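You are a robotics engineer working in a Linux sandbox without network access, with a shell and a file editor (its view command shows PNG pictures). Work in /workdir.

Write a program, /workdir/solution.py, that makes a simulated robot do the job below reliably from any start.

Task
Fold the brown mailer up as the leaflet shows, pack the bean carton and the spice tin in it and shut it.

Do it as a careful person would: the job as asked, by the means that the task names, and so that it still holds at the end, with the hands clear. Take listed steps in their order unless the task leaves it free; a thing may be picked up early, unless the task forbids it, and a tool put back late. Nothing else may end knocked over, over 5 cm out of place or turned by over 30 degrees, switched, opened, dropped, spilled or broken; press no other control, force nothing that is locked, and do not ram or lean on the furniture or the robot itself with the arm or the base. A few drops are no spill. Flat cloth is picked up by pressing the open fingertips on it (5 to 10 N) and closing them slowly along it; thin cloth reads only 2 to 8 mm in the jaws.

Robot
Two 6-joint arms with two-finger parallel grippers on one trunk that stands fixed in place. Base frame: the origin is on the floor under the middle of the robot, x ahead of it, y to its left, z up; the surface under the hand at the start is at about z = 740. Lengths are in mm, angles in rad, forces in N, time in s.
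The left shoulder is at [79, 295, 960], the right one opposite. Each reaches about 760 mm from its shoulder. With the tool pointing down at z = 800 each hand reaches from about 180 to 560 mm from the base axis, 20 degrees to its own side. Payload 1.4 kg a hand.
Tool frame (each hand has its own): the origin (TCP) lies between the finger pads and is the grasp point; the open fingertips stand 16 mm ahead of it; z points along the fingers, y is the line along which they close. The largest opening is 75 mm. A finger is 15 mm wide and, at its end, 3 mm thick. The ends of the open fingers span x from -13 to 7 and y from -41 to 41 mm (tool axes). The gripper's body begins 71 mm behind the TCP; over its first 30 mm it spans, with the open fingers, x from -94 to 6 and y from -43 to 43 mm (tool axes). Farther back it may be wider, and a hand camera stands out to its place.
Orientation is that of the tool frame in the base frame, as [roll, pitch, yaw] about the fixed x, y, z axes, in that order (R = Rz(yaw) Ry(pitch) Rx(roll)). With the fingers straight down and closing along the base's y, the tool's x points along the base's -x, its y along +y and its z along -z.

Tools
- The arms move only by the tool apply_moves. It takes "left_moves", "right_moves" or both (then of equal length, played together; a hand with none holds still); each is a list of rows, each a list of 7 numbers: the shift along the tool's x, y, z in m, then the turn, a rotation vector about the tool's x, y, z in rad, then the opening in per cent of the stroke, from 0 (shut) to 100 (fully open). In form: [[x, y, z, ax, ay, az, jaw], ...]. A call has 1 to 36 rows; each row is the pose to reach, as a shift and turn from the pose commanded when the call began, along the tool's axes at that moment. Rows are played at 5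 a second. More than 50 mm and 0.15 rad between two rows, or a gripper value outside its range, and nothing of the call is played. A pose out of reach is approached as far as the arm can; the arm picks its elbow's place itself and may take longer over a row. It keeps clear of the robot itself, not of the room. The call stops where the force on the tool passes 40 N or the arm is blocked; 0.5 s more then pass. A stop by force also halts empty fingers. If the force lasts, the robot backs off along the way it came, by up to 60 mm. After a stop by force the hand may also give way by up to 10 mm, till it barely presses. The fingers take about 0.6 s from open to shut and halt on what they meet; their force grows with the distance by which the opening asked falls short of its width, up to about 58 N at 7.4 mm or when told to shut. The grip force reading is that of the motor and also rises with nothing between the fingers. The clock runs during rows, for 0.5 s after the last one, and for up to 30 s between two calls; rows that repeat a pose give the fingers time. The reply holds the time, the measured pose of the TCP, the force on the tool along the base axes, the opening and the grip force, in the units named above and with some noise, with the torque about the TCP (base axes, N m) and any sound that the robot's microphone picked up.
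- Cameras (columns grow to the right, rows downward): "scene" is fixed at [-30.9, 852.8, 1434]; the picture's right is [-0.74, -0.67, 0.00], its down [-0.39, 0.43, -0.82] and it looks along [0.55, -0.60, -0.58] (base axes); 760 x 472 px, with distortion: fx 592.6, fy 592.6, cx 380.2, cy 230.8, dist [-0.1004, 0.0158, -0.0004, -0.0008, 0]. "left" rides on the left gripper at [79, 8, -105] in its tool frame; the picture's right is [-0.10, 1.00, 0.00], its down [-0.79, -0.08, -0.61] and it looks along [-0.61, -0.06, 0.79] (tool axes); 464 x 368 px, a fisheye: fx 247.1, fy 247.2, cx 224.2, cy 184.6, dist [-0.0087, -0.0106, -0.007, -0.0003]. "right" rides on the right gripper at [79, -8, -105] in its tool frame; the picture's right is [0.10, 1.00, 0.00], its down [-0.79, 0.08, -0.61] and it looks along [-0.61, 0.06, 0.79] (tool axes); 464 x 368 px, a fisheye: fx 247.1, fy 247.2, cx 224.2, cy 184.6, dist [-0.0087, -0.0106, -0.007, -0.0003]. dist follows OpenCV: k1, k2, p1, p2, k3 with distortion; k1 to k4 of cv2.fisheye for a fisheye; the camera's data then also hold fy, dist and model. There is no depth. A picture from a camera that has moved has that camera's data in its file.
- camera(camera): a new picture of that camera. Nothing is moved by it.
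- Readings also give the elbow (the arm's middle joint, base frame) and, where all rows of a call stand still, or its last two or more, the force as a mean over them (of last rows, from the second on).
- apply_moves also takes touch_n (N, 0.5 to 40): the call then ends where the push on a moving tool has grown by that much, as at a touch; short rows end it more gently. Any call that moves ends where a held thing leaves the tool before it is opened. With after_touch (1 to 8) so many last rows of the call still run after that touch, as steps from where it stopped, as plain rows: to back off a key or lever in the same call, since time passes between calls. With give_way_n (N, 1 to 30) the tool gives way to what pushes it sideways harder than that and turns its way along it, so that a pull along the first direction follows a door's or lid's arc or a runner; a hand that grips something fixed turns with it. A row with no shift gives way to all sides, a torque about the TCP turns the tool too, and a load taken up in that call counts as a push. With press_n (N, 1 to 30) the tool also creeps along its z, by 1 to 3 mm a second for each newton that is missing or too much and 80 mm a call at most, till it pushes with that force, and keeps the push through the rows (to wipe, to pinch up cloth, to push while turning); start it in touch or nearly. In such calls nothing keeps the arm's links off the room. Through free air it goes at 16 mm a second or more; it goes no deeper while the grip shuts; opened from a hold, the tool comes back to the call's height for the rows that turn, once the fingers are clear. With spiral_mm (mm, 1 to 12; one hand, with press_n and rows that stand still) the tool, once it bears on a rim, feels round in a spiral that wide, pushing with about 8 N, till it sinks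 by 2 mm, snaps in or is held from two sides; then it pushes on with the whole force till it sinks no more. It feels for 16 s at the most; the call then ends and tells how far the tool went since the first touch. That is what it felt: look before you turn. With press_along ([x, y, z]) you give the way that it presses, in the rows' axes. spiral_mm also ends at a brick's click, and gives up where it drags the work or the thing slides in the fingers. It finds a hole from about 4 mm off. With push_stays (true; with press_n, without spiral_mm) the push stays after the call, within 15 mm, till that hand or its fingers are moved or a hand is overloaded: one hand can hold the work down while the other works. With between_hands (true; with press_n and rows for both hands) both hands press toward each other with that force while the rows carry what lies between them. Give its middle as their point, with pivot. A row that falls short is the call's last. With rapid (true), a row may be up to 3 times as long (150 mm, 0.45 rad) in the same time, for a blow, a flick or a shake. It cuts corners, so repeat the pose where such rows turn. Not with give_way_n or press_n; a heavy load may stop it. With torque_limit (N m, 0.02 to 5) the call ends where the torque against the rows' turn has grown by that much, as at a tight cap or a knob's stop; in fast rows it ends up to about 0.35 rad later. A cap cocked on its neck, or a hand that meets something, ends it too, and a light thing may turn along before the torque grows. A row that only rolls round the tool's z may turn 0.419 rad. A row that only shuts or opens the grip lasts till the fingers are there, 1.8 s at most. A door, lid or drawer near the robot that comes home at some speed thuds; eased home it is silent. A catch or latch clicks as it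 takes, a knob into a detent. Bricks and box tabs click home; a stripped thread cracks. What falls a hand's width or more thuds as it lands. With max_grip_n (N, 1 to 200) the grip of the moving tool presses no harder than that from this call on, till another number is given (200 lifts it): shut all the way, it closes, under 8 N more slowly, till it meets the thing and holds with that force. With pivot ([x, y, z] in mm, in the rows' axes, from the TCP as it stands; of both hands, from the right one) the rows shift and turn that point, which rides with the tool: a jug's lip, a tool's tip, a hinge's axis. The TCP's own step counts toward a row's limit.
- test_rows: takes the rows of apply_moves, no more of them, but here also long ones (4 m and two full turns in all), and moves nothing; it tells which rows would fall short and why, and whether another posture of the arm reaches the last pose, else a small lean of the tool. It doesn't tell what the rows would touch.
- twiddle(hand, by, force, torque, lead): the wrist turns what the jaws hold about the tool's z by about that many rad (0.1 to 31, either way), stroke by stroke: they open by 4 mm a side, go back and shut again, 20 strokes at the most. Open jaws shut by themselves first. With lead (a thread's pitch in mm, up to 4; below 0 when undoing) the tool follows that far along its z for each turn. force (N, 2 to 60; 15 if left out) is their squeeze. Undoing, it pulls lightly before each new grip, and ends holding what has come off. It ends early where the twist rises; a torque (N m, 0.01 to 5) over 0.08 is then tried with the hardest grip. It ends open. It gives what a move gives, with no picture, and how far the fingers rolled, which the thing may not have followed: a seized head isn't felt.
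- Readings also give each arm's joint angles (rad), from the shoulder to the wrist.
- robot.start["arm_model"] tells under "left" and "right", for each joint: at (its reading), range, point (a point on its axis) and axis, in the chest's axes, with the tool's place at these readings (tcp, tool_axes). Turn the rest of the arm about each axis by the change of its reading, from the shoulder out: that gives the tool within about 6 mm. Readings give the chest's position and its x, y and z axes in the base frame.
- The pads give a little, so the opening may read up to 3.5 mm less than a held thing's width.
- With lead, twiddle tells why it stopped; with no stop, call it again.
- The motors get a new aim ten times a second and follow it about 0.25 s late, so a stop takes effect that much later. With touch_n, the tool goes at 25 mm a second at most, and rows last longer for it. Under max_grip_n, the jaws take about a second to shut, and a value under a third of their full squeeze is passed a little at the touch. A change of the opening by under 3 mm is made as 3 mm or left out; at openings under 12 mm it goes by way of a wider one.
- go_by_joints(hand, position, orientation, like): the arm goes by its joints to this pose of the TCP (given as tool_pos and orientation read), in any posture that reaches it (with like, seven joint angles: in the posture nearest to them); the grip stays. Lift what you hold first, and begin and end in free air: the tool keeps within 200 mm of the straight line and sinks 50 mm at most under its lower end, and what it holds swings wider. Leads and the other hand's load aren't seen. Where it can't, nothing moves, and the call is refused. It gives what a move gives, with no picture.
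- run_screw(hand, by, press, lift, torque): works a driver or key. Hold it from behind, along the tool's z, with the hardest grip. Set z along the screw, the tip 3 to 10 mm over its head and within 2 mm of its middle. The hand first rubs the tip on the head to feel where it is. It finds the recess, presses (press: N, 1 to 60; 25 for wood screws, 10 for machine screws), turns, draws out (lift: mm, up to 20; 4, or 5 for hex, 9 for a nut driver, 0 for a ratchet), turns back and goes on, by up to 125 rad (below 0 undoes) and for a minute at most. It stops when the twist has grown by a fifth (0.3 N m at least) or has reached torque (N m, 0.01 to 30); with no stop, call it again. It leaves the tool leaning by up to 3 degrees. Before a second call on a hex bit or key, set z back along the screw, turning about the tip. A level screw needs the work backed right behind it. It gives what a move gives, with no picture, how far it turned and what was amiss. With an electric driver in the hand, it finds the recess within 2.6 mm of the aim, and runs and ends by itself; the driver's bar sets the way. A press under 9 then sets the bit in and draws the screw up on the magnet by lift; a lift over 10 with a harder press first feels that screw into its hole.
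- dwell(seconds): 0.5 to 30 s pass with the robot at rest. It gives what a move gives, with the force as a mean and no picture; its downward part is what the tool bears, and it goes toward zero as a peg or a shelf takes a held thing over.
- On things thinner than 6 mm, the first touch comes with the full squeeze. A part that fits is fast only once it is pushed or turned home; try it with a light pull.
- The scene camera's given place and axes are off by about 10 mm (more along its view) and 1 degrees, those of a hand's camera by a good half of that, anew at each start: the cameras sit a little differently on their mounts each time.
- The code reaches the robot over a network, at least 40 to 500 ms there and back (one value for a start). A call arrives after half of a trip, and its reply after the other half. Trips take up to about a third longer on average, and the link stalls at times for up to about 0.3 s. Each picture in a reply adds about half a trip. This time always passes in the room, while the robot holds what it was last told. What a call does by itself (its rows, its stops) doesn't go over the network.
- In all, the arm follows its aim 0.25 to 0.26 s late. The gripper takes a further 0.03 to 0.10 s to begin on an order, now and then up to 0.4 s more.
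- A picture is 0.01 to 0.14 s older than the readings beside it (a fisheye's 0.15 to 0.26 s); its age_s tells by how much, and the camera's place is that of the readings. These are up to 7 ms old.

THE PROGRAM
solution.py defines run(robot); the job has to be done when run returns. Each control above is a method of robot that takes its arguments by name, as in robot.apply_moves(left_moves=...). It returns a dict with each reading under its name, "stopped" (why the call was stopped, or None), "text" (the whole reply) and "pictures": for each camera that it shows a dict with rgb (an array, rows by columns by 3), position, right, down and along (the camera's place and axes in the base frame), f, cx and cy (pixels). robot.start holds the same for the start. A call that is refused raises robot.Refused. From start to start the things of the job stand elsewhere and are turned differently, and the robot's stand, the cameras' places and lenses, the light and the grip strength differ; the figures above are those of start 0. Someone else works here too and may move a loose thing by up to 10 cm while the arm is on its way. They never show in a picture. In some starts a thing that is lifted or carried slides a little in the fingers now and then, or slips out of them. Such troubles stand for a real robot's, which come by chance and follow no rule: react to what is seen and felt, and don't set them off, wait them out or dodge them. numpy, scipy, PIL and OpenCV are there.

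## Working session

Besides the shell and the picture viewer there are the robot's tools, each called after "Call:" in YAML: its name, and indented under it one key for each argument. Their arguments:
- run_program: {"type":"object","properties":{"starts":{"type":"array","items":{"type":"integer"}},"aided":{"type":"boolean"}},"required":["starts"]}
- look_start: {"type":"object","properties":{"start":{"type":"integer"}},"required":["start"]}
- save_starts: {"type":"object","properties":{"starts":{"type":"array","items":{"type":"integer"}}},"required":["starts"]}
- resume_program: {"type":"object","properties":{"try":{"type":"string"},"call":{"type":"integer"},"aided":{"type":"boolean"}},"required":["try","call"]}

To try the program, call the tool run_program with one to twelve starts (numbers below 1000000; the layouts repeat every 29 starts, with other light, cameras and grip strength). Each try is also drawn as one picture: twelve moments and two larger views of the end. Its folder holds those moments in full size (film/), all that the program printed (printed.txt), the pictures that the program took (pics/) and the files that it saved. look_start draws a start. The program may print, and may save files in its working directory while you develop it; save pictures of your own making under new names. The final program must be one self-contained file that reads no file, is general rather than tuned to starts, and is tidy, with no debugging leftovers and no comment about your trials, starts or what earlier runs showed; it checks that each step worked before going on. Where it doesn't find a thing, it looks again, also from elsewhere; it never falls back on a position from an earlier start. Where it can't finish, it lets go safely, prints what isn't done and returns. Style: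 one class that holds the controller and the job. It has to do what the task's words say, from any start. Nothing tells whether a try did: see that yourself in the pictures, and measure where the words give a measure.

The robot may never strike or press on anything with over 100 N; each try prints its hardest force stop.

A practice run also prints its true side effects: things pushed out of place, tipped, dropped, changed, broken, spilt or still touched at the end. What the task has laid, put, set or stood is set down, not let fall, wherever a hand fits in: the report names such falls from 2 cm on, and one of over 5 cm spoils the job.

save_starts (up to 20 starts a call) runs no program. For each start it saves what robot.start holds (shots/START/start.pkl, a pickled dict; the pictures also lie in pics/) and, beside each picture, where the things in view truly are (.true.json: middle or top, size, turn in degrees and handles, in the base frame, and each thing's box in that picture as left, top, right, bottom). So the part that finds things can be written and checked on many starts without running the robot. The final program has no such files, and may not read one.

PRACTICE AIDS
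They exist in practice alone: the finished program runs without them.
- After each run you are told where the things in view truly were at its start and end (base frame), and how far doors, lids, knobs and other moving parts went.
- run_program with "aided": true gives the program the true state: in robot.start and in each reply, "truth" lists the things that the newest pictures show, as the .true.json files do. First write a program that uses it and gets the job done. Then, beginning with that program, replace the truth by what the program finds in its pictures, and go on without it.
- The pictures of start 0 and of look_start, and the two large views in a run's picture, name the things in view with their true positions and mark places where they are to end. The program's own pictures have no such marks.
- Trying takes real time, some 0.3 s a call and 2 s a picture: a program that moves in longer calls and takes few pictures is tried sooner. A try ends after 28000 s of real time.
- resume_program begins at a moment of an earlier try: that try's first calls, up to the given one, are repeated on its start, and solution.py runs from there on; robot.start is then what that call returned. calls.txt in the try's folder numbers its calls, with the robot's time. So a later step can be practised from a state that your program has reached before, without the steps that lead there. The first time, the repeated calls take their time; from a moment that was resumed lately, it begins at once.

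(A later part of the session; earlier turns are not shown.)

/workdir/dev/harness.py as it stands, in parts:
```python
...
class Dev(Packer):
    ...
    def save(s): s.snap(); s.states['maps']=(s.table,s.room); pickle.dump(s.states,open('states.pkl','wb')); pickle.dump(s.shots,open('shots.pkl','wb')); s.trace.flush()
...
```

```bash
cd /workdir && cat src/20_sight.py; ls runs/173_start207 | head -30; ls runs/173_start207/pics | sed -n 1,400p | tr '\n' ' ' | cut -c1-3000; cat dev/sev.py
```

```text
def solid(points):
    return np.c_[points, np.zeros(len(points))][:, :3]


def hull(points):
    return cv2.convexHull(np.float32(points[:, :2]))[:, 0]


def sampled(corners, step=4.0):
    """Points along a closed outline."""
    corners = solid(corners)
    sides = []
    for a, b in zip(corners, np.roll(corners, -1, 0)):
        count = int(np.ceil(norm(b - a) / step))
        sides.append(a + np.outer(np.arange(count) + .5, b - a) / count)
    return np.concatenate(sides)


def shape_of(outlines, thickness=0, step=4.0):
    """Faces for the edge search: points along their outlines, and the face that owns each."""
    rims = [sampled(outline, step) for outline in outlines]
    owners = np.repeat(np.arange(len(rims)), [len(rim) for rim in rims])
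    return Shape(np.concatenate(rims), owners, thickness)


def filled(outlines, step):
    """Points along the outlines and all over their faces, and the face that owns each."""
    faces = []
    for outline in outlines:
        grid = product(*map(np.arange, outline.min(0) + step / 2, outline.max(0), (step, step)))
        inner = [point for point in grid if cv2.pointPolygonTest(np.float32(outline), point, False) > 0]
        faces.append(np.r_[sampled(outline, step), solid(np.reshape(inner, (-1, 2)))])
    return Shape(np.concatenate(faces), np.repeat(np.arange(len(faces)), list(map(len, faces))), 0)


def footprint(item):
    """The item's outline from above, with its corners cut off."""
    x, y, cut = item.size[0] / 2, item.size[1] / 2, item.corner
    half = [(x - cut, -y), (x, cut - y), (x, y - cut), (x - cut, y)]
    return np.array(half + mirrored(half))


def block(item):
    corners, height = footprint(item), item.size[2]
    sides = [[(*a, 0), (*b, 0), (*b, height), (*a, height)]
             for a, b in zip(corners, np.roll(corners, 1, 0))]
    return shape_of([[(*corner, height) for corner in corners], *sides], step=2.5)


def finger_outline(side):
    """A finger of the open hand as its camera sees it."""
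    inner = [(-42.6, 0, -40), (-22.2, 0, -10), (-15.4, 0, 0), (-11, 0, 5), (-3.5, 0, 12),
             (5, 0, 16.3)]
    outer = [(5, 2, 16.3), (6.5, 2.95, 14.5), (6.5, 4.8, 5), (6.5, 7.3, -10), (6.5, 10.9, -20),
             (6.5, 23.4, -50), (6.5, 24.85, -56)]
    return (np.array(inner + outer) + [0, STROKE / 2, 0]) * [1, side, 1]


Shape = namedtuple('Shape', 'points owners thickness')
Match = namedtuple('Match', 'shape normals targets tried')
BLANK = [outline for *_, outline in PANELS.values()]
MAILER = shape_of(BLANK, 3)
FACES = filled(BLANK, 13)
FINGERS = shape_of([finger_outline(1), finger_outline(-1)], step=2)
WOBBLE = vec(.6, .6, .6, .002, .002, .002)      # how far one picture's camera may be off
MOUNT_SPREAD = vec(5, 5, 5, .008, .008, .008)
ARM_SPREAD = np.r_[np.radians([.6, .7, .7, 3.5, 1.5, 2.5]), 2.5, 2.5, 2.5, MOUNT_SPREAD, 2.5, 1.5, 1.5, .004]
HOME = np.radians([-6, 6, 99, 76, 90, -6])      # a posture in which the readings are nearly true
SURVEY = ((310, 330, 960, 0, 0), (400, 330, 1010, 0, 20), (420, 110, 1000, -10, 20),
          (330, 100, 930, -20, -5), (400, 60, 844, -90, 0), (300, 20, 834, 0, 10),
          (420, 100, 854, 20, -15), (350, 30, 864, -70, -5), (300, 250, 900, 60, 0))
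SEARCH = (*SURVEY[:2], SURVEY[-1], (390, 470, 900, 20, 0), (280, 490, 900, 50, -5), (440, 300, 900, 0, 0))


def project(lens, points):
    """Pixels of points that are given in the frame of a fisheye camera."""
    radius = np.hypot(points[..., 0], points[..., 1]) + 1e-9
    angle = np.arctan2(radius, points[..., 2])
    focus, column, row, *bends = lens
    bend = np.polyval([*bends[::-1], 1], np.minimum(angle, 1.2) ** 2)
    return points[..., :2] * (focus * angle * bend / radius)[..., None] + [column, row]


def lookup(image, pixels, outside=np.nan):
    return map_coordinates(image, [pixels[..., 1], pixels[..., 0]], order=1, cval=outside)


def ramp(values, low, high):
    return np.clip((values - low) / (high - low), 0, 1)


def placed(shape, frames):
    frames = np.asarray(frames)[np.minimum(shape.owners, len(frames) - 1)]
    return np.einsum('nij,nj->ni', frames[:, :3, :3], shape.points) + frames[:, :3, 3]


def painted(size, outlines):
    mask = np.zeros(size, np.uint8)
    for outline in outlines:
        cv2.fillPoly(mask, [np.int32(outline * 16)], 1, shift=4)
    return mask


def split(shape, values):
    return np.split(values, np.flatnonzero(np.diff(shape.owners)) + 1)


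def hand_mask(size, lens, mount, gap):
    """The pixels that the camera's own hand hides."""
    finger = np.array([(7, 0, 17), (7, 4, 17), (-4, 0, 13), (-16, 0, 0), (-46, 0, -40),
                       (-94, 0, -57), (7, 26, -56), (7, 0, -56)]) + [0, gap / 2, 0]
    body = np.array([(x, y, z) for x in (7, -94) for y in (-55, 55) for z in (-56, -200)])
    hulls = []
    for corners in (finger, finger * [1, -1, 1], body):
        shares = np.linspace(0, .5, 4)[:, None, None, None]
        points = (shares * corners + (1 - shares) * corners[:, None]).reshape(-1, 3)
        hulls.append(hull(project(lens, apply(inv(mount), points))))
    return cv2.dilate(painted(size, hulls), np.ones((7, 7))) > 0


def tones(rgb):
    """How warm, how red and how light each pixel is."""
    red, green, blue = cv2.split(np.log(cv2.GaussianBlur(np.float32(rgb), (0, 0), .7) + 4))
    return np.array([red - blue, red - green, (red + green + blue) / 3])


def likeness(view, colour):
    """How much each pixel looks like the colour, from 0 to 1; not a number where it is hidden."""
    warm, red, light = view.tones
    share = {'brown': ramp(warm, .03, .39) * ramp(red, .5, .35), 'red': ramp(red, .15, .6),
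             'cream': ramp(warm, .03, .22) * ramp(red, .15, .1) + ramp(warm, -.05, -.3),
             'blue': ramp(warm, -.05, -.3)}[colour]
    dark = (light < np.percentile(light, 80) - .8) & (share < .5)
    return np.where(view.hidden | (light < 2.8) | dark, np.nan, share)


def match_edges(image, shape, lens, frames, window):
    """Find the shape's silhouette in the image, within the window of where the frames put it."""
    points = placed(shape, frames)
    pixels = project(lens, points)
    outlines = split(shape, pixels)
    normals = []
    for outline in outlines:
        out = (np.roll(outline, -1, 0) - np.roll(outline, 1, 0))[:, ::-1] * [1, -1]
        normals.append(out / (norm(out, axis=1)[:, None] + 1e-9) * np.sign((out * outline).sum()))
    normals = np.concatenate(normals)
    steps = np.eye(4, 3, -1)[3] * shape.thickness / 2
    shift = ((project(lens, placed(shape._replace(points=shape.points + steps), frames)) - pixels)
             * normals).sum(1)
    pixels = pixels + np.abs(shift)[:, None] * normals
    mask = np.float32(painted(image.shape, outlines))
    clear = lookup(mask, pixels[:, None] + normals[:, None] * vec(2, 3.5, 5)[:, None], 1).max(1) < .3
    offsets = np.arange(-window - 2.5, window + 2.6, .5)
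    profile = lookup(image, pixels[clear, None] + normals[clear, None] * offsets[:, None])
    fall = sliding_window_view(profile, 11, 1) @ vec(1, 1, 1, 1, 1, 0, -1, -1, -1, -1, -1) / 5
    tried = np.isfinite(fall[:, 2 * window]).sum()
    fall, offsets = np.nan_to_num(fall, nan=-1), offsets[5:-5]
    best = np.clip((fall * (1 - .3 * np.abs(offsets) / window)).argmax(1), 1, len(offsets) - 2)
    before, peak, after = (fall[np.arange(len(best)), best + step] for step in (-1, 0, 1))
    found = (peak > .35) & (np.minimum(before, after) > 0) & (peak > np.maximum(before, after) - .02)
    curve = np.maximum(2 * peak - before - after, 1e-6)
    offset = offsets[best] + np.clip(.25 * (after - before) / curve, -.5, .5)
    kept = np.flatnonzero(clear)[found]
    edges = Shape(shape.points[kept] + np.sign(shift[kept])[:, None] * steps, shape.owners[kept], 0)
    return Match(edges, normals[kept], (pixels * normals).sum(1)[kept] + offset[found], tried)


def misfit(match, lens, frames):
    return (project(lens, placed(match.shape, frames)) * match.normals).sum(1) - match.targets


def fit_edges(sights, arrange, spreads, windows):
    """The corrections with which shapes best meet their edges in the images.

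    A sight is an image and a shape. From corrections of about the size of the spreads, arrange
    gives each sight's lens and its frames in the camera. Also gives the share of edges that agree.
    """
    def setups(scaled):
        return [(lens, twist(wobble * WOBBLE) @ np.asarray(frames)) for (lens, frames), wobble in
                zip(arrange(scaled[:count] * spreads), scaled[count:].reshape(-1, 6))]

    def misfits(scaled):
        return np.concatenate([misfit(match, *setup) for match, setup in zip(matches, setups(scaled))])

    count = len(spreads)
    scaled = np.zeros(count + 6 * len(sights))
    nudges = block_diag(np.eye(count), np.tile(np.eye(6), len(sights))) / 100
    for window in windows:
        matches = [match_edges(*sight, *setup, window) for sight, setup in zip(sights, setups(scaled))]
        errors = misfits(scaled)
        slopes = np.array([misfits(scaled + nudge) - errors for nudge in nudges]).T * 100
        ends = np.cumsum([len(match.targets) for match in matches])[:-1]
        slopes = np.c_[slopes[:, :count], block_diag(*np.split(slopes[:, count:], ends))]
        step, scatter = np.zeros(len(scaled)), max(.5, window / 5)
        for width in (3, 2, 1, 1):
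            left = errors + slopes @ step
            weighted = slopes.T / (4 * scatter ** 2 * (1 + (left / width / scatter) ** 2))
            step = -np.linalg.solve(weighted @ slopes + np.eye(len(step)), weighted @ errors + scaled)
        scaled = scaled + step
    return scaled[:count] * spreads, (np.abs(left) < 1).sum() / max(40, sum(m.tried for m in matches))


PLAN = np.stack(np.meshgrid(np.arange(120, 900, 4.0), np.arange(-680, 640, 4.0), indexing='ij'), -1)


def from_above(view, image, height=0):
    """The image drawn onto the plan of the table."""
    points = np.dstack([PLAN, np.full(PLAN.shape[:2], TABLE + height)])
    return lookup(image, project(view.lens, apply(inv(view.camera), points)))


def plan_evidence(views, colour, height=0):
    """From 1 where the plan has the colour to -1 where it has not."""
    seen = np.array([from_above(view, likeness(view, colour), height) for view in views])
    return (np.nansum(2 * ramp(seen, .4, .8) - 1, 0) - .05) / (np.isfinite(seen).sum(0) + .1)


def plan_scores(evidence, outlines):
    """How well the outlines cover the evidence, up to 1, at each cell and every 5 degrees of turn."""
    half = int(np.abs(np.concatenate(outlines)).max() / 3.4) + 5
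    scores = []
    for yaw in range(0, 360, 5):
        turned = [(outline @ rz(yaw)[:2, :2].T / 4 + half)[:, ::-1] for outline in outlines]
        inside = painted((2 * half + 1,) * 2, turned)
        ring = grown(inside, 16) - grown(inside, 4)
        kernel = (inside / inside.sum() - ring / ring.sum()) / 2
        scores.append(cv2.filter2D(np.float32(evidence), -1, kernel, borderType=cv2.BORDER_REPLICATE))
    return np.array(scores)


def best_poses(scores):
    """The three poses apart from each other that score best, and their scores."""
    best, yaws = scores.max(0), 5 * scores.argmax(0)
    peaks = sorted(zip(*np.nonzero(best == cv2.dilate(best, np.ones((25, 25))))), key=best.__getitem__)
    return [(flat_pose(*PLAN[peak], yaws[peak]), best[peak]) for peak in peaks[:-4:-1]]


def fit_blocks(item, views, area, shares):
    """Places on this area of the plan where the views show a body of the item's size and colour.

    The colour is looked for at the shares of its height. With each place goes a merit, up to 2.
    """
    def arrange(change):
        return [(view.lens, [inv(view.camera) @ nudged(place, *change)]) for view in views]

    evidence = np.min([plan_evidence(views, item.colour, share * item.size[2]) for share in shares], 0)
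    sights = [(likeness(view, item.colour), block(item)) for view in views]
    for place, score in best_poses(plan_scores(np.where(area, evidence, -1), [footprint(item)])):
        change, agreed = fit_edges(sights, arrange, vec(10, 10, 10), (12, 8, 4, 3))
        if min(score, agreed) > .33:
            yield nudged(place, *change), score + agreed


def find_block(item, views, area):
    """Where on this area of the plan the item lies flat, going by its colour, or None."""
    return next((place for place, merit in fit_blocks(item, views, area, [.5]) if merit > .85), None)


def find_on_edge(item, views, area):
    """The item's place and height if the views show it on a side or an end rather than flat, or None."""
    length, width, height = item.size
    stances = [item._replace(size=size, corner=.5)
               for size in ((length, height, width), (width, height, length))]
    fits = [(merit, place, stance.size[2]) for stance in (item, *stances)
            for place, merit in fit_blocks(stance, views, area, (.15, .5, .85)) if merit > .75]
    _, place, top = max(fits, key=lambda fit: fit[0], default=(0, None, height))
    return (place, top) if top > height else None


def shading(view):
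    """A picture in which the carton's print stands out: warm is high, blue or dark is low."""
    warm, _, light = view.tones
    darker = cv2.morphologyEx(np.float32(light), cv2.MORPH_BLACKHAT, np.ones((27, 27)))
    return np.where(view.hidden | (light < 2.8), np.nan, np.clip(warm - darker, -.6, .6))


def print_patterns(points):
    """Weights and unit shades at points of the carton's top: for all of it, and for its small print."""
    shades = np.zeros(points.shape[:-1])
    for x, y, width, height, shade in PRINT:
        inside = ramp(vec(width, height) / 2 - np.abs(points - (x, y)), -1.5, 1.5).prod(-1)
        shades += inside * (shade - shades)
    for window in ((np.abs(points) < (67, 39)).all(-1), (np.abs(points - (10, 0)) < (40, 24)).all(-1)):
        yield window / window.sum(), (shades - shades[window].mean()) / shades[window].std()


def correlations(shades, patterns, weigh):
    return [weigh(shades, weights * pattern)
            / np.sqrt(weigh(shades ** 2, weights) - weigh(shades, weights) ** 2 + .0005)
            for weights, pattern in patterns]


def find_print(views, area):
    """Where on this area of the plan the views show the carton's print, however faint, or None."""
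    def shades_at(points):
        seen = np.array([lookup(image, project(view.lens, apply(inv(view.camera), points)))
                         for view, image in zip(views, images)])
        return np.nansum(seen, 0) / (np.isfinite(seen).sum(0) + .01)

    def agreement(change):
        return correlations(shades_at(apply(nudged(place, *change), fine)), patterns, np.dot)

    images, top = list(map(shading, views)), CARTON.size[2]
    plan = np.float32(shades_at(np.dstack([PLAN, np.full(area.shape, TABLE + top)])))
    scores = [np.min(correlations(plan, print_patterns((PLAN[:41, :41] - PLAN[20, 20]) @ rz(yaw)[:2, :2]),
                                  lambda image, kernel: cv2.filter2D(image, -1, kernel)), 0)
              for yaw in range(0, 360, 5)]
    fine = np.array(list(product(range(-62, 63, 2), range(-34, 35, 2), [top])))
    patterns = list(print_patterns(fine[:, :2]))
    for place, _ in best_poses(np.where(area, scores, -1)):
        change = climb(lambda change: sum(agreement(change)), np.zeros(3), np.eye(3), (2, 2, 1, 1, .5))
        if min(agreement(change)) > .64:
            return nudged(place, *change)


def cells(points):
    return (np.asarray(points)[..., :2] - PLAN[0, 0])[..., ::-1] / 4


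def covered(frames, outlines):
    """The cells of the plan that the outlines cover in any of the frames."""
    return painted(PLAN.shape[:2], [cells(apply(frame, solid(outline)))
                                    for frame in frames for outline in outlines])


def depth_in(mask):
    """How far each cell of the plan lies inside the mask."""
    return 4 * cv2.distanceTransform(np.uint8(mask > 0), cv2.DIST_L2, 5)


def grown(mask, margin):
    return np.uint8(depth_in(mask == 0) <= margin)


def least(field, points):
    """The lowest value that a field over the plan has at the points."""
    return map_coordinates(field, cells(points).T[::-1], order=1, mode='nearest').min()


def bare_table(views, blank):
    """The cells of the plan that show the plain top on which the blank lies, and its near edge."""
    grain = []
    for view in views:
        light = np.float32(view.tones[2])
        fine = np.abs(light - cv2.GaussianBlur(light, (0, 0), 2.5))
        grain.append(from_above(view, np.where(view.hidden, np.nan, fine)))
    grain = np.ma.median(np.ma.masked_invalid(grain), 0).filled(1)
    ahead = PLAN[..., 0]
    edge = ahead[(np.median(grain, 1) > .024) & (ahead[:, 0] < 360)].max(initial=ahead.min())
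    plain = (cv2.medianBlur(np.uint8(grain < .03), 5) | grown(blank, 18)) & (ahead > edge)
    labels = cv2.connectedComponents(grown(depth_in(plain) > 32, 32))[1]
    return labels == np.bincount(labels[blank > 0]).argmax(), edge


def nudged(frame, x, y, yaw):
    return pose(rz(yaw) @ frame[:3, :3], frame[:3, 3] + (x, y, 0))


def finger_sight(views):
    light = np.median([view.tones[2] for view in views], 0)
    return -2 * np.exp(light - np.percentile(light, 80)), FINGERS


def table_tone(views):
    """The warmth and redness of the grey table in these views."""
    warm, red, light = (np.array([from_above(view, np.where(view.hidden, np.nan, view.tones[index]))
                                  for view in views]) for index in range(3))
    table = light > np.nanmedian(light)
    return vec(np.percentile(warm[table], 40), np.percentile(red[table], 40), 0)


def corrected(arm, change):
    """The arm with corrections to its joints' zeros, its place, its camera's mount and its lens."""
    bias, offset, mount, lens = np.split(change, [6, 9, 15])
    offset = offset + (forward(arm, HOME + arm.bias) - forward(arm, HOME + arm.bias + bias))[:3, 3]
    return SimpleNamespace(**{**vars(arm), 'bias': arm.bias + bias, 'offset': arm.offset + offset,
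                              'shift': arm.offset + offset, 'mount': twist(mount) @ arm.mount,
                              'lens': arm.lens + np.r_[lens, 0, 0, 0]})


def camera_at(arm, q):
    return pose(origin=arm.offset) @ forward(arm, q + arm.bias) @ arm.mount
calls.txt
film
film.png
pics
printed.txt
shots.pkl
sol.py
solution.py
states.pkl
trace.txt
000_left.json 000_left.png 000_right.json 000_right.png 000_scene.json 000_scene.png 005_left.json 005_left.png 008_left.json 008_left.png 012_left.json 012_left.png 015_left.json 015_left.png 019_left.json 019_left.png 023_left.json 023_left.png 027_left.json 027_left.png 031_left.json 031_left.png 035_left.json 035_left.png 040_right.json 040_right.png 043_right.json 043_right.png 047_right.json 047_right.png 050_right.json 050_right.png 054_right.json 054_right.png 058_right.json 058_right.png 062_right.json 062_right.png 066_right.json 066_right.png 070_right.json 070_right.png 076_right.json 076_right.png 082_right.json 082_right.png 135_left.json 135_left.png 139_left.json 139_left.png 145_right.json 145_right.png 149_right.json 149_right.png 173_left.json 173_left.png 177_left.json 177_left.png 183_right.json 183_right.png 187_right.json 187_right.png 215_left.json 215_left.png 219_left.json 219_left.png 224_right.json 224_right.png 229_right.json 229_right.png 266_left.json 266_left.png 270_left.json 270_left.png 275_right.json 275_right.png 280_right.json 280_right.png 311_left.json 311_left.png 315_left.json 315_left.png 321_right.json 321_right.png 325_right.json 325_right.png 352_left.json 352_left.png 356_left.json 356_left.png 361_right.json 361_right.png 365_right.json 365_right.png 378_left.json 378_left.png 383_left.json 383_left.png 388_right.json 388_right.png 392_right.json 392_right.png 415_left.json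 415_left.png 420_left.json 420_left.png 425_right.json 425_right.png 429_right.json 429_right.png 451_left.json 451_left.png 456_left.json 456_left.png 461_right.json 461_right.png 465_right.json 465_right.png 483_left.json 483_left.png 487_left.json 487_left.png 492_right.json 492_right.png 496_right.json 496_right.png 514_left.json 514_left.png 518_left.json 518_left.png 524_right.json 524_right.png 528_right.json 528_right.png 546_left.json 546_left.png 550_left.json 550_left.png 555_right.json 555_right.png 559_right.json 559_right.png 577_left.json 577_left.png 581_left.json 581_left.png 586_right.json 586_right.png 590_right.json 590_right.png 
import sys; sys.path.insert(0,'/workdir/dev')
from harness import *
import harness,compat
def load(d,last=12):
    d,n=d.split(':')
    d=glob.glob('/workdir/runs/%s'%d)[0]; S=pickle.load(open(d+'/shots.pkl','rb')); ST=pickle.load(open(d+'/states.pkl','rb'))
    S=[x for x in S if x['cam']!='scene' and x['n']>int(n)][:last]
    s=Packer.__new__(Packer); s.__dict__.update(compat.loads(S[-1]['state'],harness)); s.table,s.room=ST['maps']; s.top=grown(s.table,35); s.area=s.room>-130
    V=[]
    for x in S:
        r=compat.loads(x['state'],harness)['reply']; h=x['cam']
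        V.append(s.develop(SimpleNamespace(hand=h,rgb=x['pic']['rgb'],q=np.array(r[h+'_joint angles'])[JOINTS],gap=r[h+'_finger_gap'])))
    return s,V,S[-1]['truth']
def stances(item):
    length, width, height = item.size
    return [item]+[item._replace(size=size, corner=.5) for size in ((length, height, width), (width, height, length))]
def cands(item,views,area):
    def arrange(change):
        return [(view.lens, [inv(view.camera) @ nudged(place, *change)]) for view in views]
    evidence = np.min([plan_evidence(views, item.colour, share*item.size[2]) for share in (.15,.5,.85)],0)
    sights = [(likeness(view, item.colour), block(item)) for view in views]
    for place, score in best_poses(plan_scores(np.where(area,evidence,-1), [footprint(item)])):
        change, agreed = fit_edges(sights, arrange, vec(10, 10, 10), (12, 8, 4, 3))
        yield score,agreed,nudged(place,*change)
if __name__=='__main__':
  import time
  for d in sys.argv[1:]:
    s,V,T=load(d)
    for it in ITEMS:
        t=T[it.name]; c=apply(s.toff,t['centre']); print(d,it.name,c,t.get('foot_top_z'))
        for name,views in (('own3',[v for v in V[:6] if v.hand==it.hand]),('own6',[v for v in V if v.hand==it.hand]),('2nd3',[v for v in V[6:] if v.hand==it.hand])):
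            t0=time.time()
            print('  ',name,' | '.join(' '.join('%.2f/%.2f@%.0f'%(a,b,norm((p[:3,3]-c)[:2])) for a,b,p in list(cands(st,views,s.top))[:2]) for st in stances(it)),'%.0fs'%(time.time()-t0), find_print(views,s.area) is not None if it==CARTON else '')
```

```bash
cd /workdir && python3 -c "
from PIL import Image
d='runs/173_start207/pics/'
n=['451_left','456_left','461_right','465_right']
W=Image.new('RGB',(928*2,736*2))
for i,x in enumerate(n):
    W.paste(Image.open(d+x+'.png').resize((928,736),Image.LANCZOS),((i%2)*928,(i//2)*736))
W.save('tmp/v.png')
"; ls dev; cat src/70_steps.py
```

```text
__pycache__
bot2.py
bot3.py
box.py
cal.py
cev.py
cev2.py
cev3.py
coll.py
compat.py
cset.py
data.py
earstat.py
ed.py
edit.py
env.py
harness.py
insp.py
last.py
lib.py
lint.py
mont.py
ncc.py
ops.py
reachmap.py
rel.py
sev.py
smoke.py
sneg.py
sneg2.py
spheres.npy
stand.py
trk.py
vis.py

    # ---- The steps of the leaflet

    def off(self, goal):
        """How far the mailer is from the goal, counting a degree as 3 mm."""
        return max(norm(goal[:3, 3] - self.box[:3, 3]), 3 * abs(wrap(yaw_of(goal) - yaw_of(self.box))))

    def laid_out(self):
        return self.off(self.station) < 18 and self.box[0, 3] > STATION - 8

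    def lay_out(self):
        """Turn the blank so that its lid points to one hand and its front wall to the other."""
        self.clear_way()
        self.slide(self.station)

    def start_lid(self):
        self.assign(HANDS[self.side > 0], self.side)
        self.pin(PIN, 0, 35, 18)
        self.pry(across(0), (0, 310.5), (0, -1), (0, 61.7), 7, 1.6, 38, .7)
        self.folds['lid'] = 9
        self.unpin()

    def start_walls(self):
        """Bend the stiff creases of both long walls for the first time."""
        self.assign(HANDS[self.side > 0], self.side)
        flat = self.folds['front'] < 10
        self.pin(PIN, 0, -74 if flat else 35, 16)
        self.get_under_lid()
        if flat:
            self.bend_front(55)
            self.unpin(65)
            self.help(self.way(PIN, (0, 25, 68)))
            self.pinned = self.bear_down(self.helper, self.way(PIN, (0, 35, 3)), 18)
        self.work(*[self.on_wall(1, a, force=np.interp(a, [12, 25], [0, 1]))
                    for a in range(14, 75, 6)], hold=2)
        self.folds.update(front=18, back=32, lid=24)
        self.work(self.on_wall(1, 20, 85, force=0), self.on_wall(1, 15, 150, force=0))
        self.unpin()

    def fold_back_wall(self):
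        """Bend the back wall far over; the pin makes way for the lid while the wall is held down."""
        self.assign(HANDS[self.side > 0], self.side)
        self.pin(PIN, 0, -40, 17)
        self.raise_wall(1)
        push, self.pinned = self.pinned, None
        retreat = [self.way(PIN, (0, y, z)) for y, z in ((-42, 3), (-54, 14), (-98, 14))]
        self.help(*retreat, step=12)
        self.crease_wall(1)
        self.help(*retreat[::-1], retreat[0]._replace(force=-push * UP), step=12)
        self.pinned = push
        self.release_wall(1)
        self.folds.update({('back ear', side): -12 for side in SIDES}, lid=0)
        self.unpin(45)

    def fold_front_wall(self):
        self.assign(HANDS[self.side < 0], self.side)
        self.pin(across(0, 22), 50, 20, 16)
        self.raise_wall(-1)
        self.crease_wall(-1)
        self.release_wall(-1)
        self.folds.update({('front ear', side): -28 for side in SIDES})
        self.unpin(20)

    def move_box(self, hand, side, goal):
        self.assign(hand, side)
        self.stand_by(self.helper)
        self.carry(goal)

    def take_side(self, side):
        """Put the working hand over a side wall and hold the floor down with the other one."""
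        self.assign(HANDS[side > 0], side)
        self.pin(along(-10, 27), -37, -8, 20)

    def fold_ears(self, side):
        self.take_side(side)
        for end, name in ((1, 'back ear'), (-1, 'front ear')):
            if self.folds[name, side] < 75:
                self.fold_ear(end, 170 if end > 0 else 155)
                self.folds[name, side] = 84
        self.unpin(20)

    def start_side_wall(self, side):
        self.take_side(side)
        if not self.rolled(-side):
            for end in WALLS:
                self.draw_upright(end)
        self.pry(along(0, 25), (242, -8), (-1, 0), (103.3, 0), 7, 1.8, 40)
        self.folds.update({('outer', side): 3, ('ridge', side): 12})
        self.unpin(20)

    def rolled(self, side):
        return self.folds['outer', side] > 80 and sum(map(self.folds.get, side_wall(side))) > 250

    def fold_side_wall(self, side):
        self.take_side(side)
        if self.rolled(side):
            self.jump(self.worker, self.way(along(0, 25), (100, -8, 110), gap=36))
            self.work(self.way(along(0, 25), (100, -8, 26)))
        else:
            self.roll_side()
        self.folds.update(dict.fromkeys([*side_wall(side), *ears(side), *WALLS.values()], 89.7))
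        self.press_tabs(side)
        self.unpin(20)

    def pack(self, item):
        self.find(item)
        if self.choose_grip(item, [item.tilt]) is None:
            self.park(item, self.free_top(110))
        self.stand_by(HANDS[item.hand == 'left'])
        grip = self.pick(item, [item.tilt])
        origin, self.places[item] = self.places[item], None
        try:
            self.play({item.hand: [shifted(self.holding(origin, grip), 70 * UP)._replace(gap=0)]})
            self.stow(item)
        except Snag:
            if self.holds(item):
                self.settle(item.hand)
                self.let_up(item.hand, 60)
                self.jump(item.hand, shifted(self.holding(origin, grip), 70 * UP)._replace(gap=0), 60)
                self.set_down(item, origin, grip)
            raise

    def stand_lid_up(self):
        self.assign('left', -1)
        self.clamp_lid()
        self.bend_lid(38)
        self.unclamp_lid()

    def fold_flaps(self):
        """Fold the left wing, and hold the lid by it while the right wing and the tuck are folded."""
        self.assign('left', -1)
        clamp = self.folds['wing', -1] < 60 and self.folds['tuck'] < 45
        if clamp:
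            self.clamp_lid()
        self.fold_flap(WING, 160)
        self.work(self.pinching(CLAMP, 158), step=8)
        self.work(self.pinching(CLAMP, 170)._replace(gap=0), hold=4, max_grip_n=45)
        if self.read_gap('left') < 3.5:
            raise Snag('the fingers have lost the wing')
        self.folds['wing', -1] = 160
        if clamp:
            self.unclamp_lid()
        self.assign('right')
        self.pinned = .1
        for flap, target, rest in ((WING, 162, 100), (TUCK, 126, 68)):
            if self.folds[flap.name] < rest - 13:
                self.fold_flap(flap, target)
                self.leave_flap(flap)
                self.folds[flap.name] = rest
        self.pinned = None
        self.stand_by('right')
        self.assign('left', -1)
        self.leave_flap(WING)
        self.folds['wing', -1] = 100

    def shut(self):
        self.stand_by('left')
        self.assign('right')
        if self.folds['lid'] < 60 or self.folds['lid'] + self.folds['tuck'] < 150:
            self.lead_tuck()
        else:
            self.touch_lid(self.folds['lid'] - 3)
        self.press_lid()
        self.folds.update(lid=90, tuck=90)

    def steps(self):
        """The steps, each with whether it is done, what does it and the hinges that it bends."""
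        folds = self.folds
        walls, wings = list(WALLS.values()), [('wing', side) for side in SIDES]
        top = ['lid', 'tuck', *wings]
        sided = any(folds['outer', side] > 45 for side in SIDES)
        upright = {wall: sided or folds[wall] > (
            50 if self.off(self.station) > 100 else 84 - 4 * self.tries[f'raise the {wall} wall'])
            for wall in WALLS.values()}
        started = all(upright.values()) or (folds['front'] > 9 and folds['back'] > 19) or folds['back'] > 60
        lifted = started or self.height('tuck') > 14
        closed = folds['lid'] > SUNK
        flapped = folds['tuck'] > 55 and min(map(folds.get, wings)) > 80
        steps = [
            Step('lay the blank out', lifted or self.laid_out(), self.lay_out, []),
            Step('lift the lid', lifted, self.start_lid, ['lid']),
            Step('start the long walls', started, self.start_walls, [*walls, 'lid']),
            Step('raise the back wall', upright['back'], self.fold_back_wall, [*walls, 'lid']),
            Step('raise the front wall', upright['front'], self.fold_front_wall, walls),
            Step('turn the mailer', sided or self.off(self.bench) < 18,
                 partial(self.move_box, HANDS[self.side > 0], self.side, self.bench), walls)]
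        steps += [Step(f'fold the {HANDS[side > 0]} ears in', min(map(folds.get, ears(side))) > 68,
                       partial(self.fold_ears, side), walls + ears(side)) for side in SIDES]
        for side in SIDES[::-1]:
            steps += [Step(f'lift the {HANDS[side > 0]} wall',
                           folds['outer', side] > 30 or self.height(('inner', side)) > 13,
                           partial(self.start_side_wall, side), side_wall(side)[:2]),
                      Step(f'roll the {HANDS[side > 0]} wall in', self.rolled(side) and self.tabs[side] > 0,
                           partial(self.fold_side_wall, side), walls + ears(side) + side_wall(side))]
        steps.append(Step('set the box straight', closed or self.off(BERTH) < (35 if self.packed else 16),
                          partial(self.move_box, 'right', 1, BERTH), ['lid']))
        steps += [Step(f'pack the {item.name}', item in self.packed, partial(self.pack, item), ['lid'])
                  for item in ITEMS]
        return steps + [
            Step('stand the lid up', folds['lid'] > 0 or folds['wing', 1] > 20, self.stand_lid_up, ['lid']),
            Step('fold the flaps of the lid', closed or flapped, self.fold_flaps, top),
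            Step('set the wings square', closed or max(map(folds.get, wings)) < 96,
                 partial(self.spread_wings, 88), top),
            Step('shut the lid', folds['lid'] > 86.5, self.shut, top)]

    def attempt(self, act, *arguments):
        """Try something; if it goes wrong, say so and get the hands free."""
        try:
            act(*arguments)
        except (Snag, self.robot.Refused) as snag:
            print(f'Trouble: {snag}')
            self.withdraw()
            return False
        return True

    def advance(self, step):
        """Do the step, and look at what has come of it."""
        self.tries[step.name] += 1
        self.attempt(step.act)
        return any(self.attempt(self.inspect, step.hinges) for _ in range(3))

    def undone(self):
        return [step for step in self.steps() if not step.done]

    def run(self):
        if not any(self.attempt(self.survey) for _ in range(2)):
            print('Nothing is done: the blank has not been found.')
            return
        while self.undone():
            step = self.undone()[0]
            if self.tries[step.name] >= TRIES or not self.advance(step):
                print('Not done: ' + ', '.join(step.name for step in self.undone()) + '.')
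                break
        for hand in HANDS:
            self.attempt(self.stand_by, hand)


def run(robot):
    Packer(robot).run()
```

View /workdir/tmp/v.png

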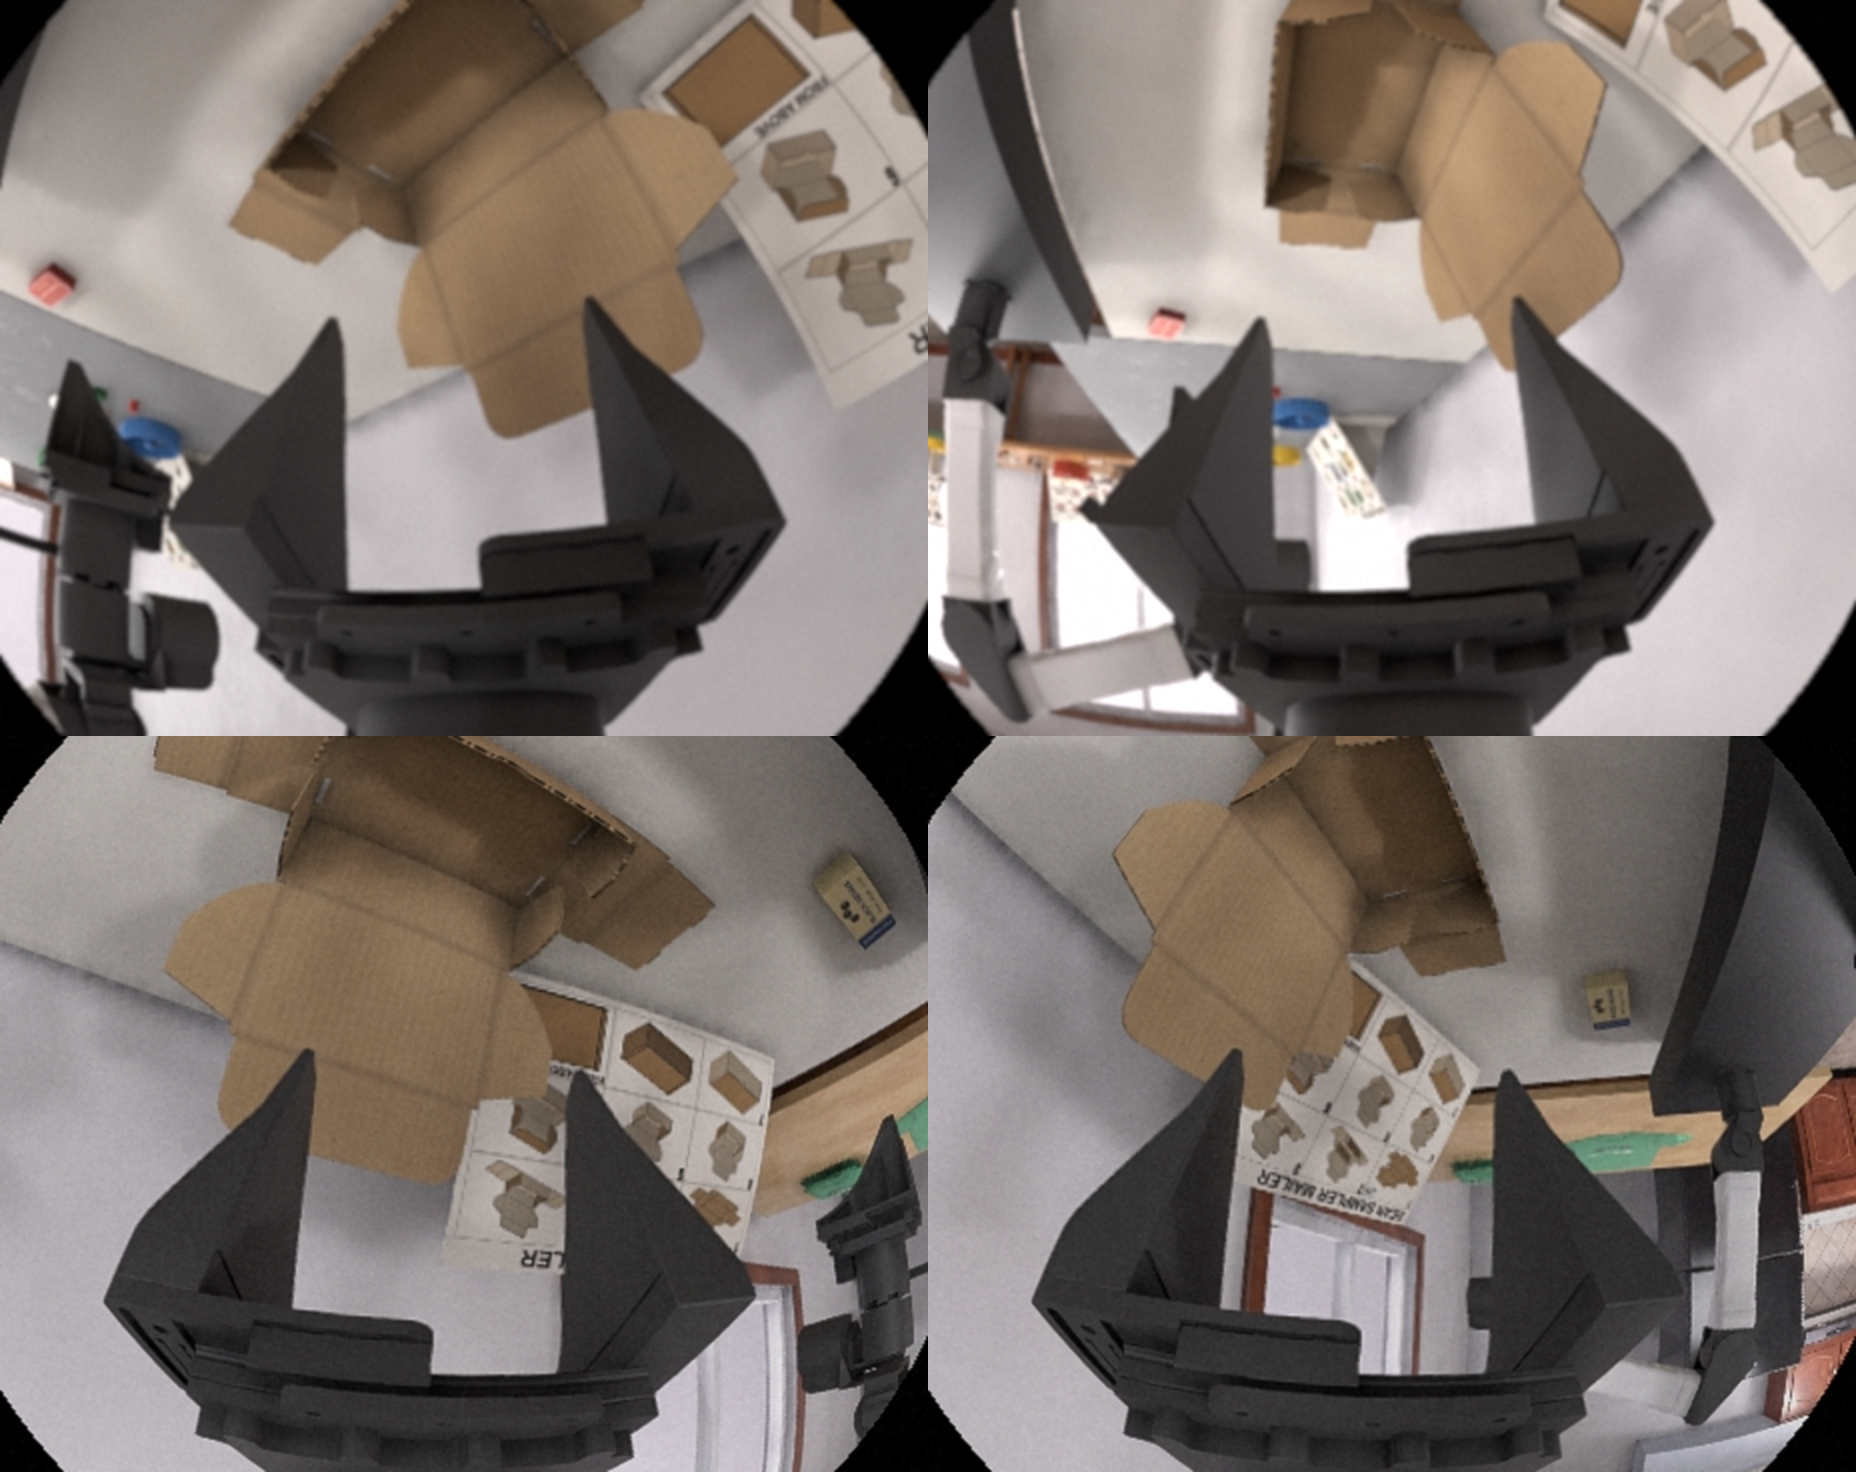

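```bash
cd /workdir && cat dev/trk.py | head -80; cat dev/harness.py | head -150
```

```text
import sys; sys.path.insert(0,'/workdir/dev')
from insp import *
RUNS='132_start4 132_start5 132_start1 132_start21 132_start8 132_start17 128_start7 128_start12 128_start4'.split()
def get(run): return pickle.load(open('/workdir/tmp/I_%s.pkl'%run,'rb'))
def ctl(x):
    s=Dry.__new__(Dry); s.__dict__.update(copy.deepcopy(x['state'])); s.tag=''
    return s,[s.develop(copy.copy(v)) for v in x['raw']]
def draw(views,box,folds,extra=None,scale=1):
    ims=[]
    for v in views:
        im=cv2.resize(v.rgb[...,::-1],None,fx=scale,fy=scale,interpolation=cv2.INTER_CUBIC)
        for (b,f),col in zip([(box,folds)]+([extra] if extra else []),((0,255,0),(0,0,255))):
            P=placed(MAILER,inv(v.camera)@b@np.array(list(panel_frames(f).values())))
            for p in (project(v.lens,P)+.5)*scale-.5: cv2.circle(im,tuple(np.int32(p*16)),6,col,-1,cv2.LINE_AA,4)
        ims.append(im[::-1,::-1][int(100*scale):])
    return ims
import sys,os,glob,pickle,inspect,copy
sys.path.insert(0,'/workdir/dev')
SRC=''.join(open(f).read()+('' if f.endswith(('30_motion.py',)) or int(os.path.basename(f)[:2])>=30 else '\n\n') for f in sorted(glob.glob('/workdir/src/[0-9]*.py')))
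open('sol.py','w').write(SRC)
exec(compile(SRC,'sol.py','exec')); del run
np.set_printoptions(precision=1,suppress=True,linewidth=160)
import lib,cal,box as BX
np.set_printoptions(precision=0,suppress=True,linewidth=160)
NAMES={'front wall':'front','back wall':'back','lid':'lid','tuck flap':'tuck'}
for s_,S_ in (('right',1),('left',-1)):
    for a_,c_ in (('front ear',)*2,('back ear',)*2,('lid wing','wing'),('outer wall','outer'),('wall top','ridge'),('inner wall','inner')): NAMES[s_+' '+a_]=(c_,S_)
SHORT={k:(k if isinstance(k,str) else {'front ear':'fear','back ear':'bear','ridge':'top'}.get(k[0],k[0])+'RL'[k[1]<0]) for k in HINGES}
def tfolds(truth): return {NAMES[n]:t['now'] for n,t in truth.items() if n in NAMES}
def tbox(truth): t=truth['brown mailer']; return flat_pose(*t['centre'][:2],t['yaw'])
class Dev(Packer):
    aided=True; verbose=False; clear=False
    def __init__(s,robot):
        Packer.__init__(s,robot); s.n=0; s.truth={}; s.boot(); s.note(robot.start)
    def boot(s): s.states={}; s.shots=[]; s.trace=open('trace.txt','w'); s.warned=set()
    def note(s,r):
        for t in r.get('truth',[]) or []: s.truth[t['name'].replace('brown mailer ','')]=t
    def snap(s):
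        d={k:v for k,v in s.__dict__.items() if k not in('robot','states','shots','trace','warned','table','room','area','top','rec')}; d['reply']={k:v for k,v in s.reply.items() if k!='pictures'}
        s.states[s.n]=pickle.dumps(d)
    def save(s): s.snap(); s.states['maps']=(s.table,s.room); pickle.dump(s.states,open('states.pkl','wb')); pickle.dump(s.shots,open('shots.pkl','wb')); s.trace.flush()
    def out(s,*a,show=False):
        print(*a,file=s.trace)
        if show or s.verbose: print(*a)
    def call(s,control,**kw):
        s.n+=1; r=Packer.call(s,control,**kw); s.note(r)
        extra=[l[:130] for l in r['text'].split('\n') if l and not l.startswith(('t:','left_','right_','chest','left joints','right joints','stops so far','hardest press','left picture','right picture','picture'))]
        if extra and control!='camera': s.out('  [%d]'%s.n,extra)
        return r
    def where(s):
        for f in inspect.stack(0)[2:]:
            if f.function not in('play','work','help','jump','land','bear_down','let_up'): return '%s:%d'%(f.function,f.lineno)
    def status(s,tag='',hands=None,show=False):
        o='[%d] %s'%(s.n,tag)
        for h in ([s.worker] if hands is None else hands): o+=' %s(%.0f %.0f %.1f) F(%.0f %.0f %.0f)'%(h[0],*s.tip(h),*(s.box[:3,:3].T@s.read_force(h)*s.mirror))+(' g%.1f/%.0f'%(s.read_gap(h),s.reply[h+'_grip_force']) if s.read_gap(h)>1 else '')
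        if 'brown mailer' in s.truth:
            m=s.truth['brown mailer']; b=' | %d %d %d %d%s '%(*m['centre'],m['yaw'],' tilt %s'%m['tilt'] if m['tilt'] else ''); o+=b if show or b!=getattr(s,'lastb',0) else ' | '; s.lastb=b
            f=tfolds(s.truth); old=getattr(s,'shown',{}); o+=' '.join('%s=%.0f'%(SHORT[k],a) for k,a in f.items() if abs(a-old.get(k,0))>(1.5 if not show else -1) and (not show or abs(a)>1))
            s.shown={k:a if abs(a-old.get(k,0))>1.5 else old.get(k,0) for k,a in f.items()}
        s.out(o,show=show)
    def check(s):
        if not(s.clear and 'brown mailer' in s.truth): return
        ang={SHORT[k]:a for k,a in tfolds(s.truth).items()}; M=tbox(s.truth)
        for h in HANDS:
            for m in BX.check(h,inv(M)@s.tool_pose(h),s.read_gap(h)/.75,ang,M,lim=5,q0=s.read_joints(h)).split(' | '):
                if m and not m.startswith(('tip','fing')) and (h,m) not in s.warned: s.warned.add((h,m)); s.out('     !',h,m)
        g=BX.gap(s.tool_pose('left'),s.tool_pose('right'))
        if -500<g<8: s.out('     ! GAP',g)
    def command(s,arm,way):
        r=Packer.command(s,arm,way); s.rec.append((HANDS[arm is s.arms['right']],arm.q.copy(),way.gap,arm.shift)); return r
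    def pathcheck(s,f0,qs,M):
        import coll
        f1=tfolds(s.truth) if s.aided else s.folds; worst={}
        ang={SHORT[k]:a for k,a in f0.items()}; moving={SHORT[k] for k in f0 if abs(f0[k]-f1.get(k,0))>6}
        for n,(p,*_) in BX.PAN.items():
            if p in moving: moving.add(n)
        for i,(h,q,gap,sh) in enumerate(s.rec):
            qs[h]=q; G=inv(M)@pose(origin=sh)@forward(s.arms[h],q)
            g=coll.gapq(qs['left'],qs['right'])
            if g<12 and g<worst.get('GAP',(99,))[0]: worst['GAP']=(g,apply(G,TIP))
            for m in BX.check(h,G,gap/.75,ang,M,lim=4,q0=q).split(' | '):
                if not m or m.startswith(('tip','fing','UNR')) or m.split()[0].split('-')[-1] in moving: continue
                k,v=m.rsplit(' ',1); k=h[0]+' '+k
                if float(v)<worst.get(k,(999,))[0]: worst[k]=(float(v),apply(G,TIP))
        worst={k:v for k,v in worst.items() if (k,round(v[0])) not in getattr(s,'said',())}; s.said=getattr(s,'said',set())|{(k,round(v[0])) for k,v in worst.items()}
        if worst: s.out('     !',' '.join('%s %.0f@%s'%(k,v,str(p.round()).replace('. ',' ').replace('  ',' ')) for k,(v,p) in worst.items()))
    def play(s,ways,**kw):
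        s.snap(); s.rec=[]; f0=dict(tfolds(s.truth) if s.aided else s.folds); qs={h:s.arms[h].q for h in HANDS}
        M=tbox(s.truth) if s.aided else s.box
        try: Packer.play(s,ways,**kw)
        finally:
            if inspect.stack(0)[1].function!='land':
                s.status(s.where(),list(ways))
                if s.clear: s.pathcheck(f0,qs,M)
            s.rec=[]
    def jump(s,*a): s.snap(); s.rec=[]; Packer.jump(s,*a)
    def land(s,h,w): Packer.land(s,h,w); s.out('   land',h,'%.1f'%s.arms[h].shift[2],s.read_force(h))
    def picture(s,c):
        s.snap(); s.n+=1; r=s.robot.camera(camera=c); s.note(r); p=r['pictures'][c]
        s.shots.append(dict(n=s.n,cam=c,pic=p,truth=copy.deepcopy(s.truth),state=s.states[s.n-1])); return p
    pic=picture
    def tpark(s,name,h,to):
        t=s.truth[name]; c=vec(*t['centre'][:2],743); rad=np.degrees(np.arctan2(c[1]-(300 if h=='left' else -300),c[0]-60))
        R=aim((t['yaw']-rad+90)%180-90+rad,15); W=lambda p,z,g=None: Way(R,vec(p[0],p[1],z),np.zeros(3),g)
        s.jump(h,W(c,800)); s.play({h:[W(c,790,75),W(c,745)]},hold=2); s.play({h:[W(c,745,0)]},hold=3,max_grip_n=12)
        s.play({h:[W(c,790),W(to,790),W(to,750)]},hold=1); s.play({h:[W(to,744)]},step=4,hold=1); s.play({h:[W(to,744,75)]},hold=2,max_grip_n=200); s.play({h:[W(to,830)]})
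    def away(s,h): s.jump(h,Way(aim(20 if h=='right' else -20,0),vec(320,300 if h=='left' else -300,880),np.zeros(3),None))
    def peek(s):
        s.box=s.toff@tbox(s.truth); s.folds.update(tfolds(s.truth))
    def calibrate(s,views):
        r=Packer.calibrate(s,views)
        if s.aided: s.toff=s.box@inv(tbox(s.truth))
        return r
    chop=()
    def cornering(s,lid,tuck,ease=0):
        if sys._getframe(1).f_code.co_name=='lead_tuck' and s.aided: s.out('   lead_tuck: ask %.0f %.0f ease %.1f; seen %.0f %.0f'%(lid,tuck,ease,s.folds['lid'],s.folds['tuck']))
        return Packer.cornering(s,lid,tuck,ease)
    def view_mailer(s):
        V=Packer.view_mailer(s); s.shots[-1]['track']=(len(V),s.hinges); return V
    def inspect(s,hinges):
        s.hinges=hinges; Packer.inspect(s,hinges)
        if 'brown mailer' in s.truth:
            b=s.toff@tbox(s.truth); t=tfolds(s.truth)
            s.status('track',[]); s.out('   seen off (%.0f %.0f %.1f)'%(*(s.box-b)[:2,3],wrap(yaw_of(s.box)-yaw_of(b))),*['%s %.0f/%.0f'%(SHORT[k],s.folds[k],t[k]) for k in t if k in hinges or abs(s.folds[k]-t[k])>6],*[i.name[-3:] for i in s.packed])
    def work(s,*ways,**kw):
        if sys._getframe(1).f_code.co_name in s.chop and len(ways)>3:
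            for i in range(0,len(ways),2): Packer.work(s,*ways[i:i+2],**kw); s.pic('scene')
        else: Packer.work(s,*ways,**kw)
    def attempt(s,act,*a):
        def wrapped(*a):
            try: act(*a)
            except Snag as e:
                import traceback; s.out('SNAG',str(e)[:90],*['%s:%d'%(x.name,x.lineno) for x in traceback.extract_tb(e.__traceback__)[1:] if x.name not in('play','work','help','send','jump')]); raise
        return Packer.attempt(s,wrapped,*a)
    def do(s,until=99,most=99,tries=3):
        """run steps till the first one not done has this index"""
        s.marks=[]
        for _ in range(most):
            todo=[(i,x) for i,x in enumerate(s.steps()) if not x.done]
            if not todo or todo[0][0]>=until: break
            i,st=todo[0]
            if s.tries[st.name]>=TRIES: raise Snag('again and again: '+st.name)
            s.snap(); s.out('== %d %s [%d]'%(i,st.name,s.n)); s.stage=i; s.marks.append('%d:%d'%(i,s.n))
            if not s.advance(st): raise Snag('no inspection')
def resume(robot,run,n):
    st=pickle.load(open(glob.glob('/workdir/runs/%s*/states.pkl'%run)[0],'rb')); s=Dev.__new__(Dev); s.__dict__.update(__import__('compat').loads(st[n],sys.modules[__name__])); s.robot=robot; s.boot(); s.table,s.room=st['maps']; s.area=s.room>-130; s.top=grown(s.table,35); s.rec=[]; s.tabs=Counter(s.__dict__.get('tabs',{})); s.__dict__.setdefault('packed',set()); s.__dict__.setdefault('tries',Counter()); return s
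def guard(s,f):
    try: f(s)
    except Snag as e: s.out('SNAG',e,show=True); import traceback; print([(x.name,x.lineno) for x in traceback.extract_tb(e.__traceback__)][3:])
    except Exception as e:
        import traceback; print('CRASH',repr(e)[:200],[(x.name,x.lineno) for x in traceback.extract_tb(e.__traceback__)][2:])
    finally: s.status('end',[],show=True); print(*getattr(s,'marks',[])); s.save()

class Dry(Dev):
    """No robot: moves are only checked."""
    aided=False; clear=True; robot=SimpleNamespace(Refused=KeyboardInterrupt)
    def attempt(s,act,*a): act(*a); return True
    def call(s,c,**k): s.n+=1; return dict(stopped=None,text='')
    def snap(s): pass
    def status(s,tag='',*a,**k): s.tag=tag
    def out(s,*a,**k): print(s.tag,*a)
    def tool_pose(s,h): a=s.arms[h]; return pose(origin=a.shift)@forward(a,a.q)
    def read_force(s,h): return np.zeros(3)
    def settle(s,h): pass
    def land(s,h,w): s.play({h:[w]})
    def bear_down(s,h,w,p): s.play({h:[w]}); return p
```

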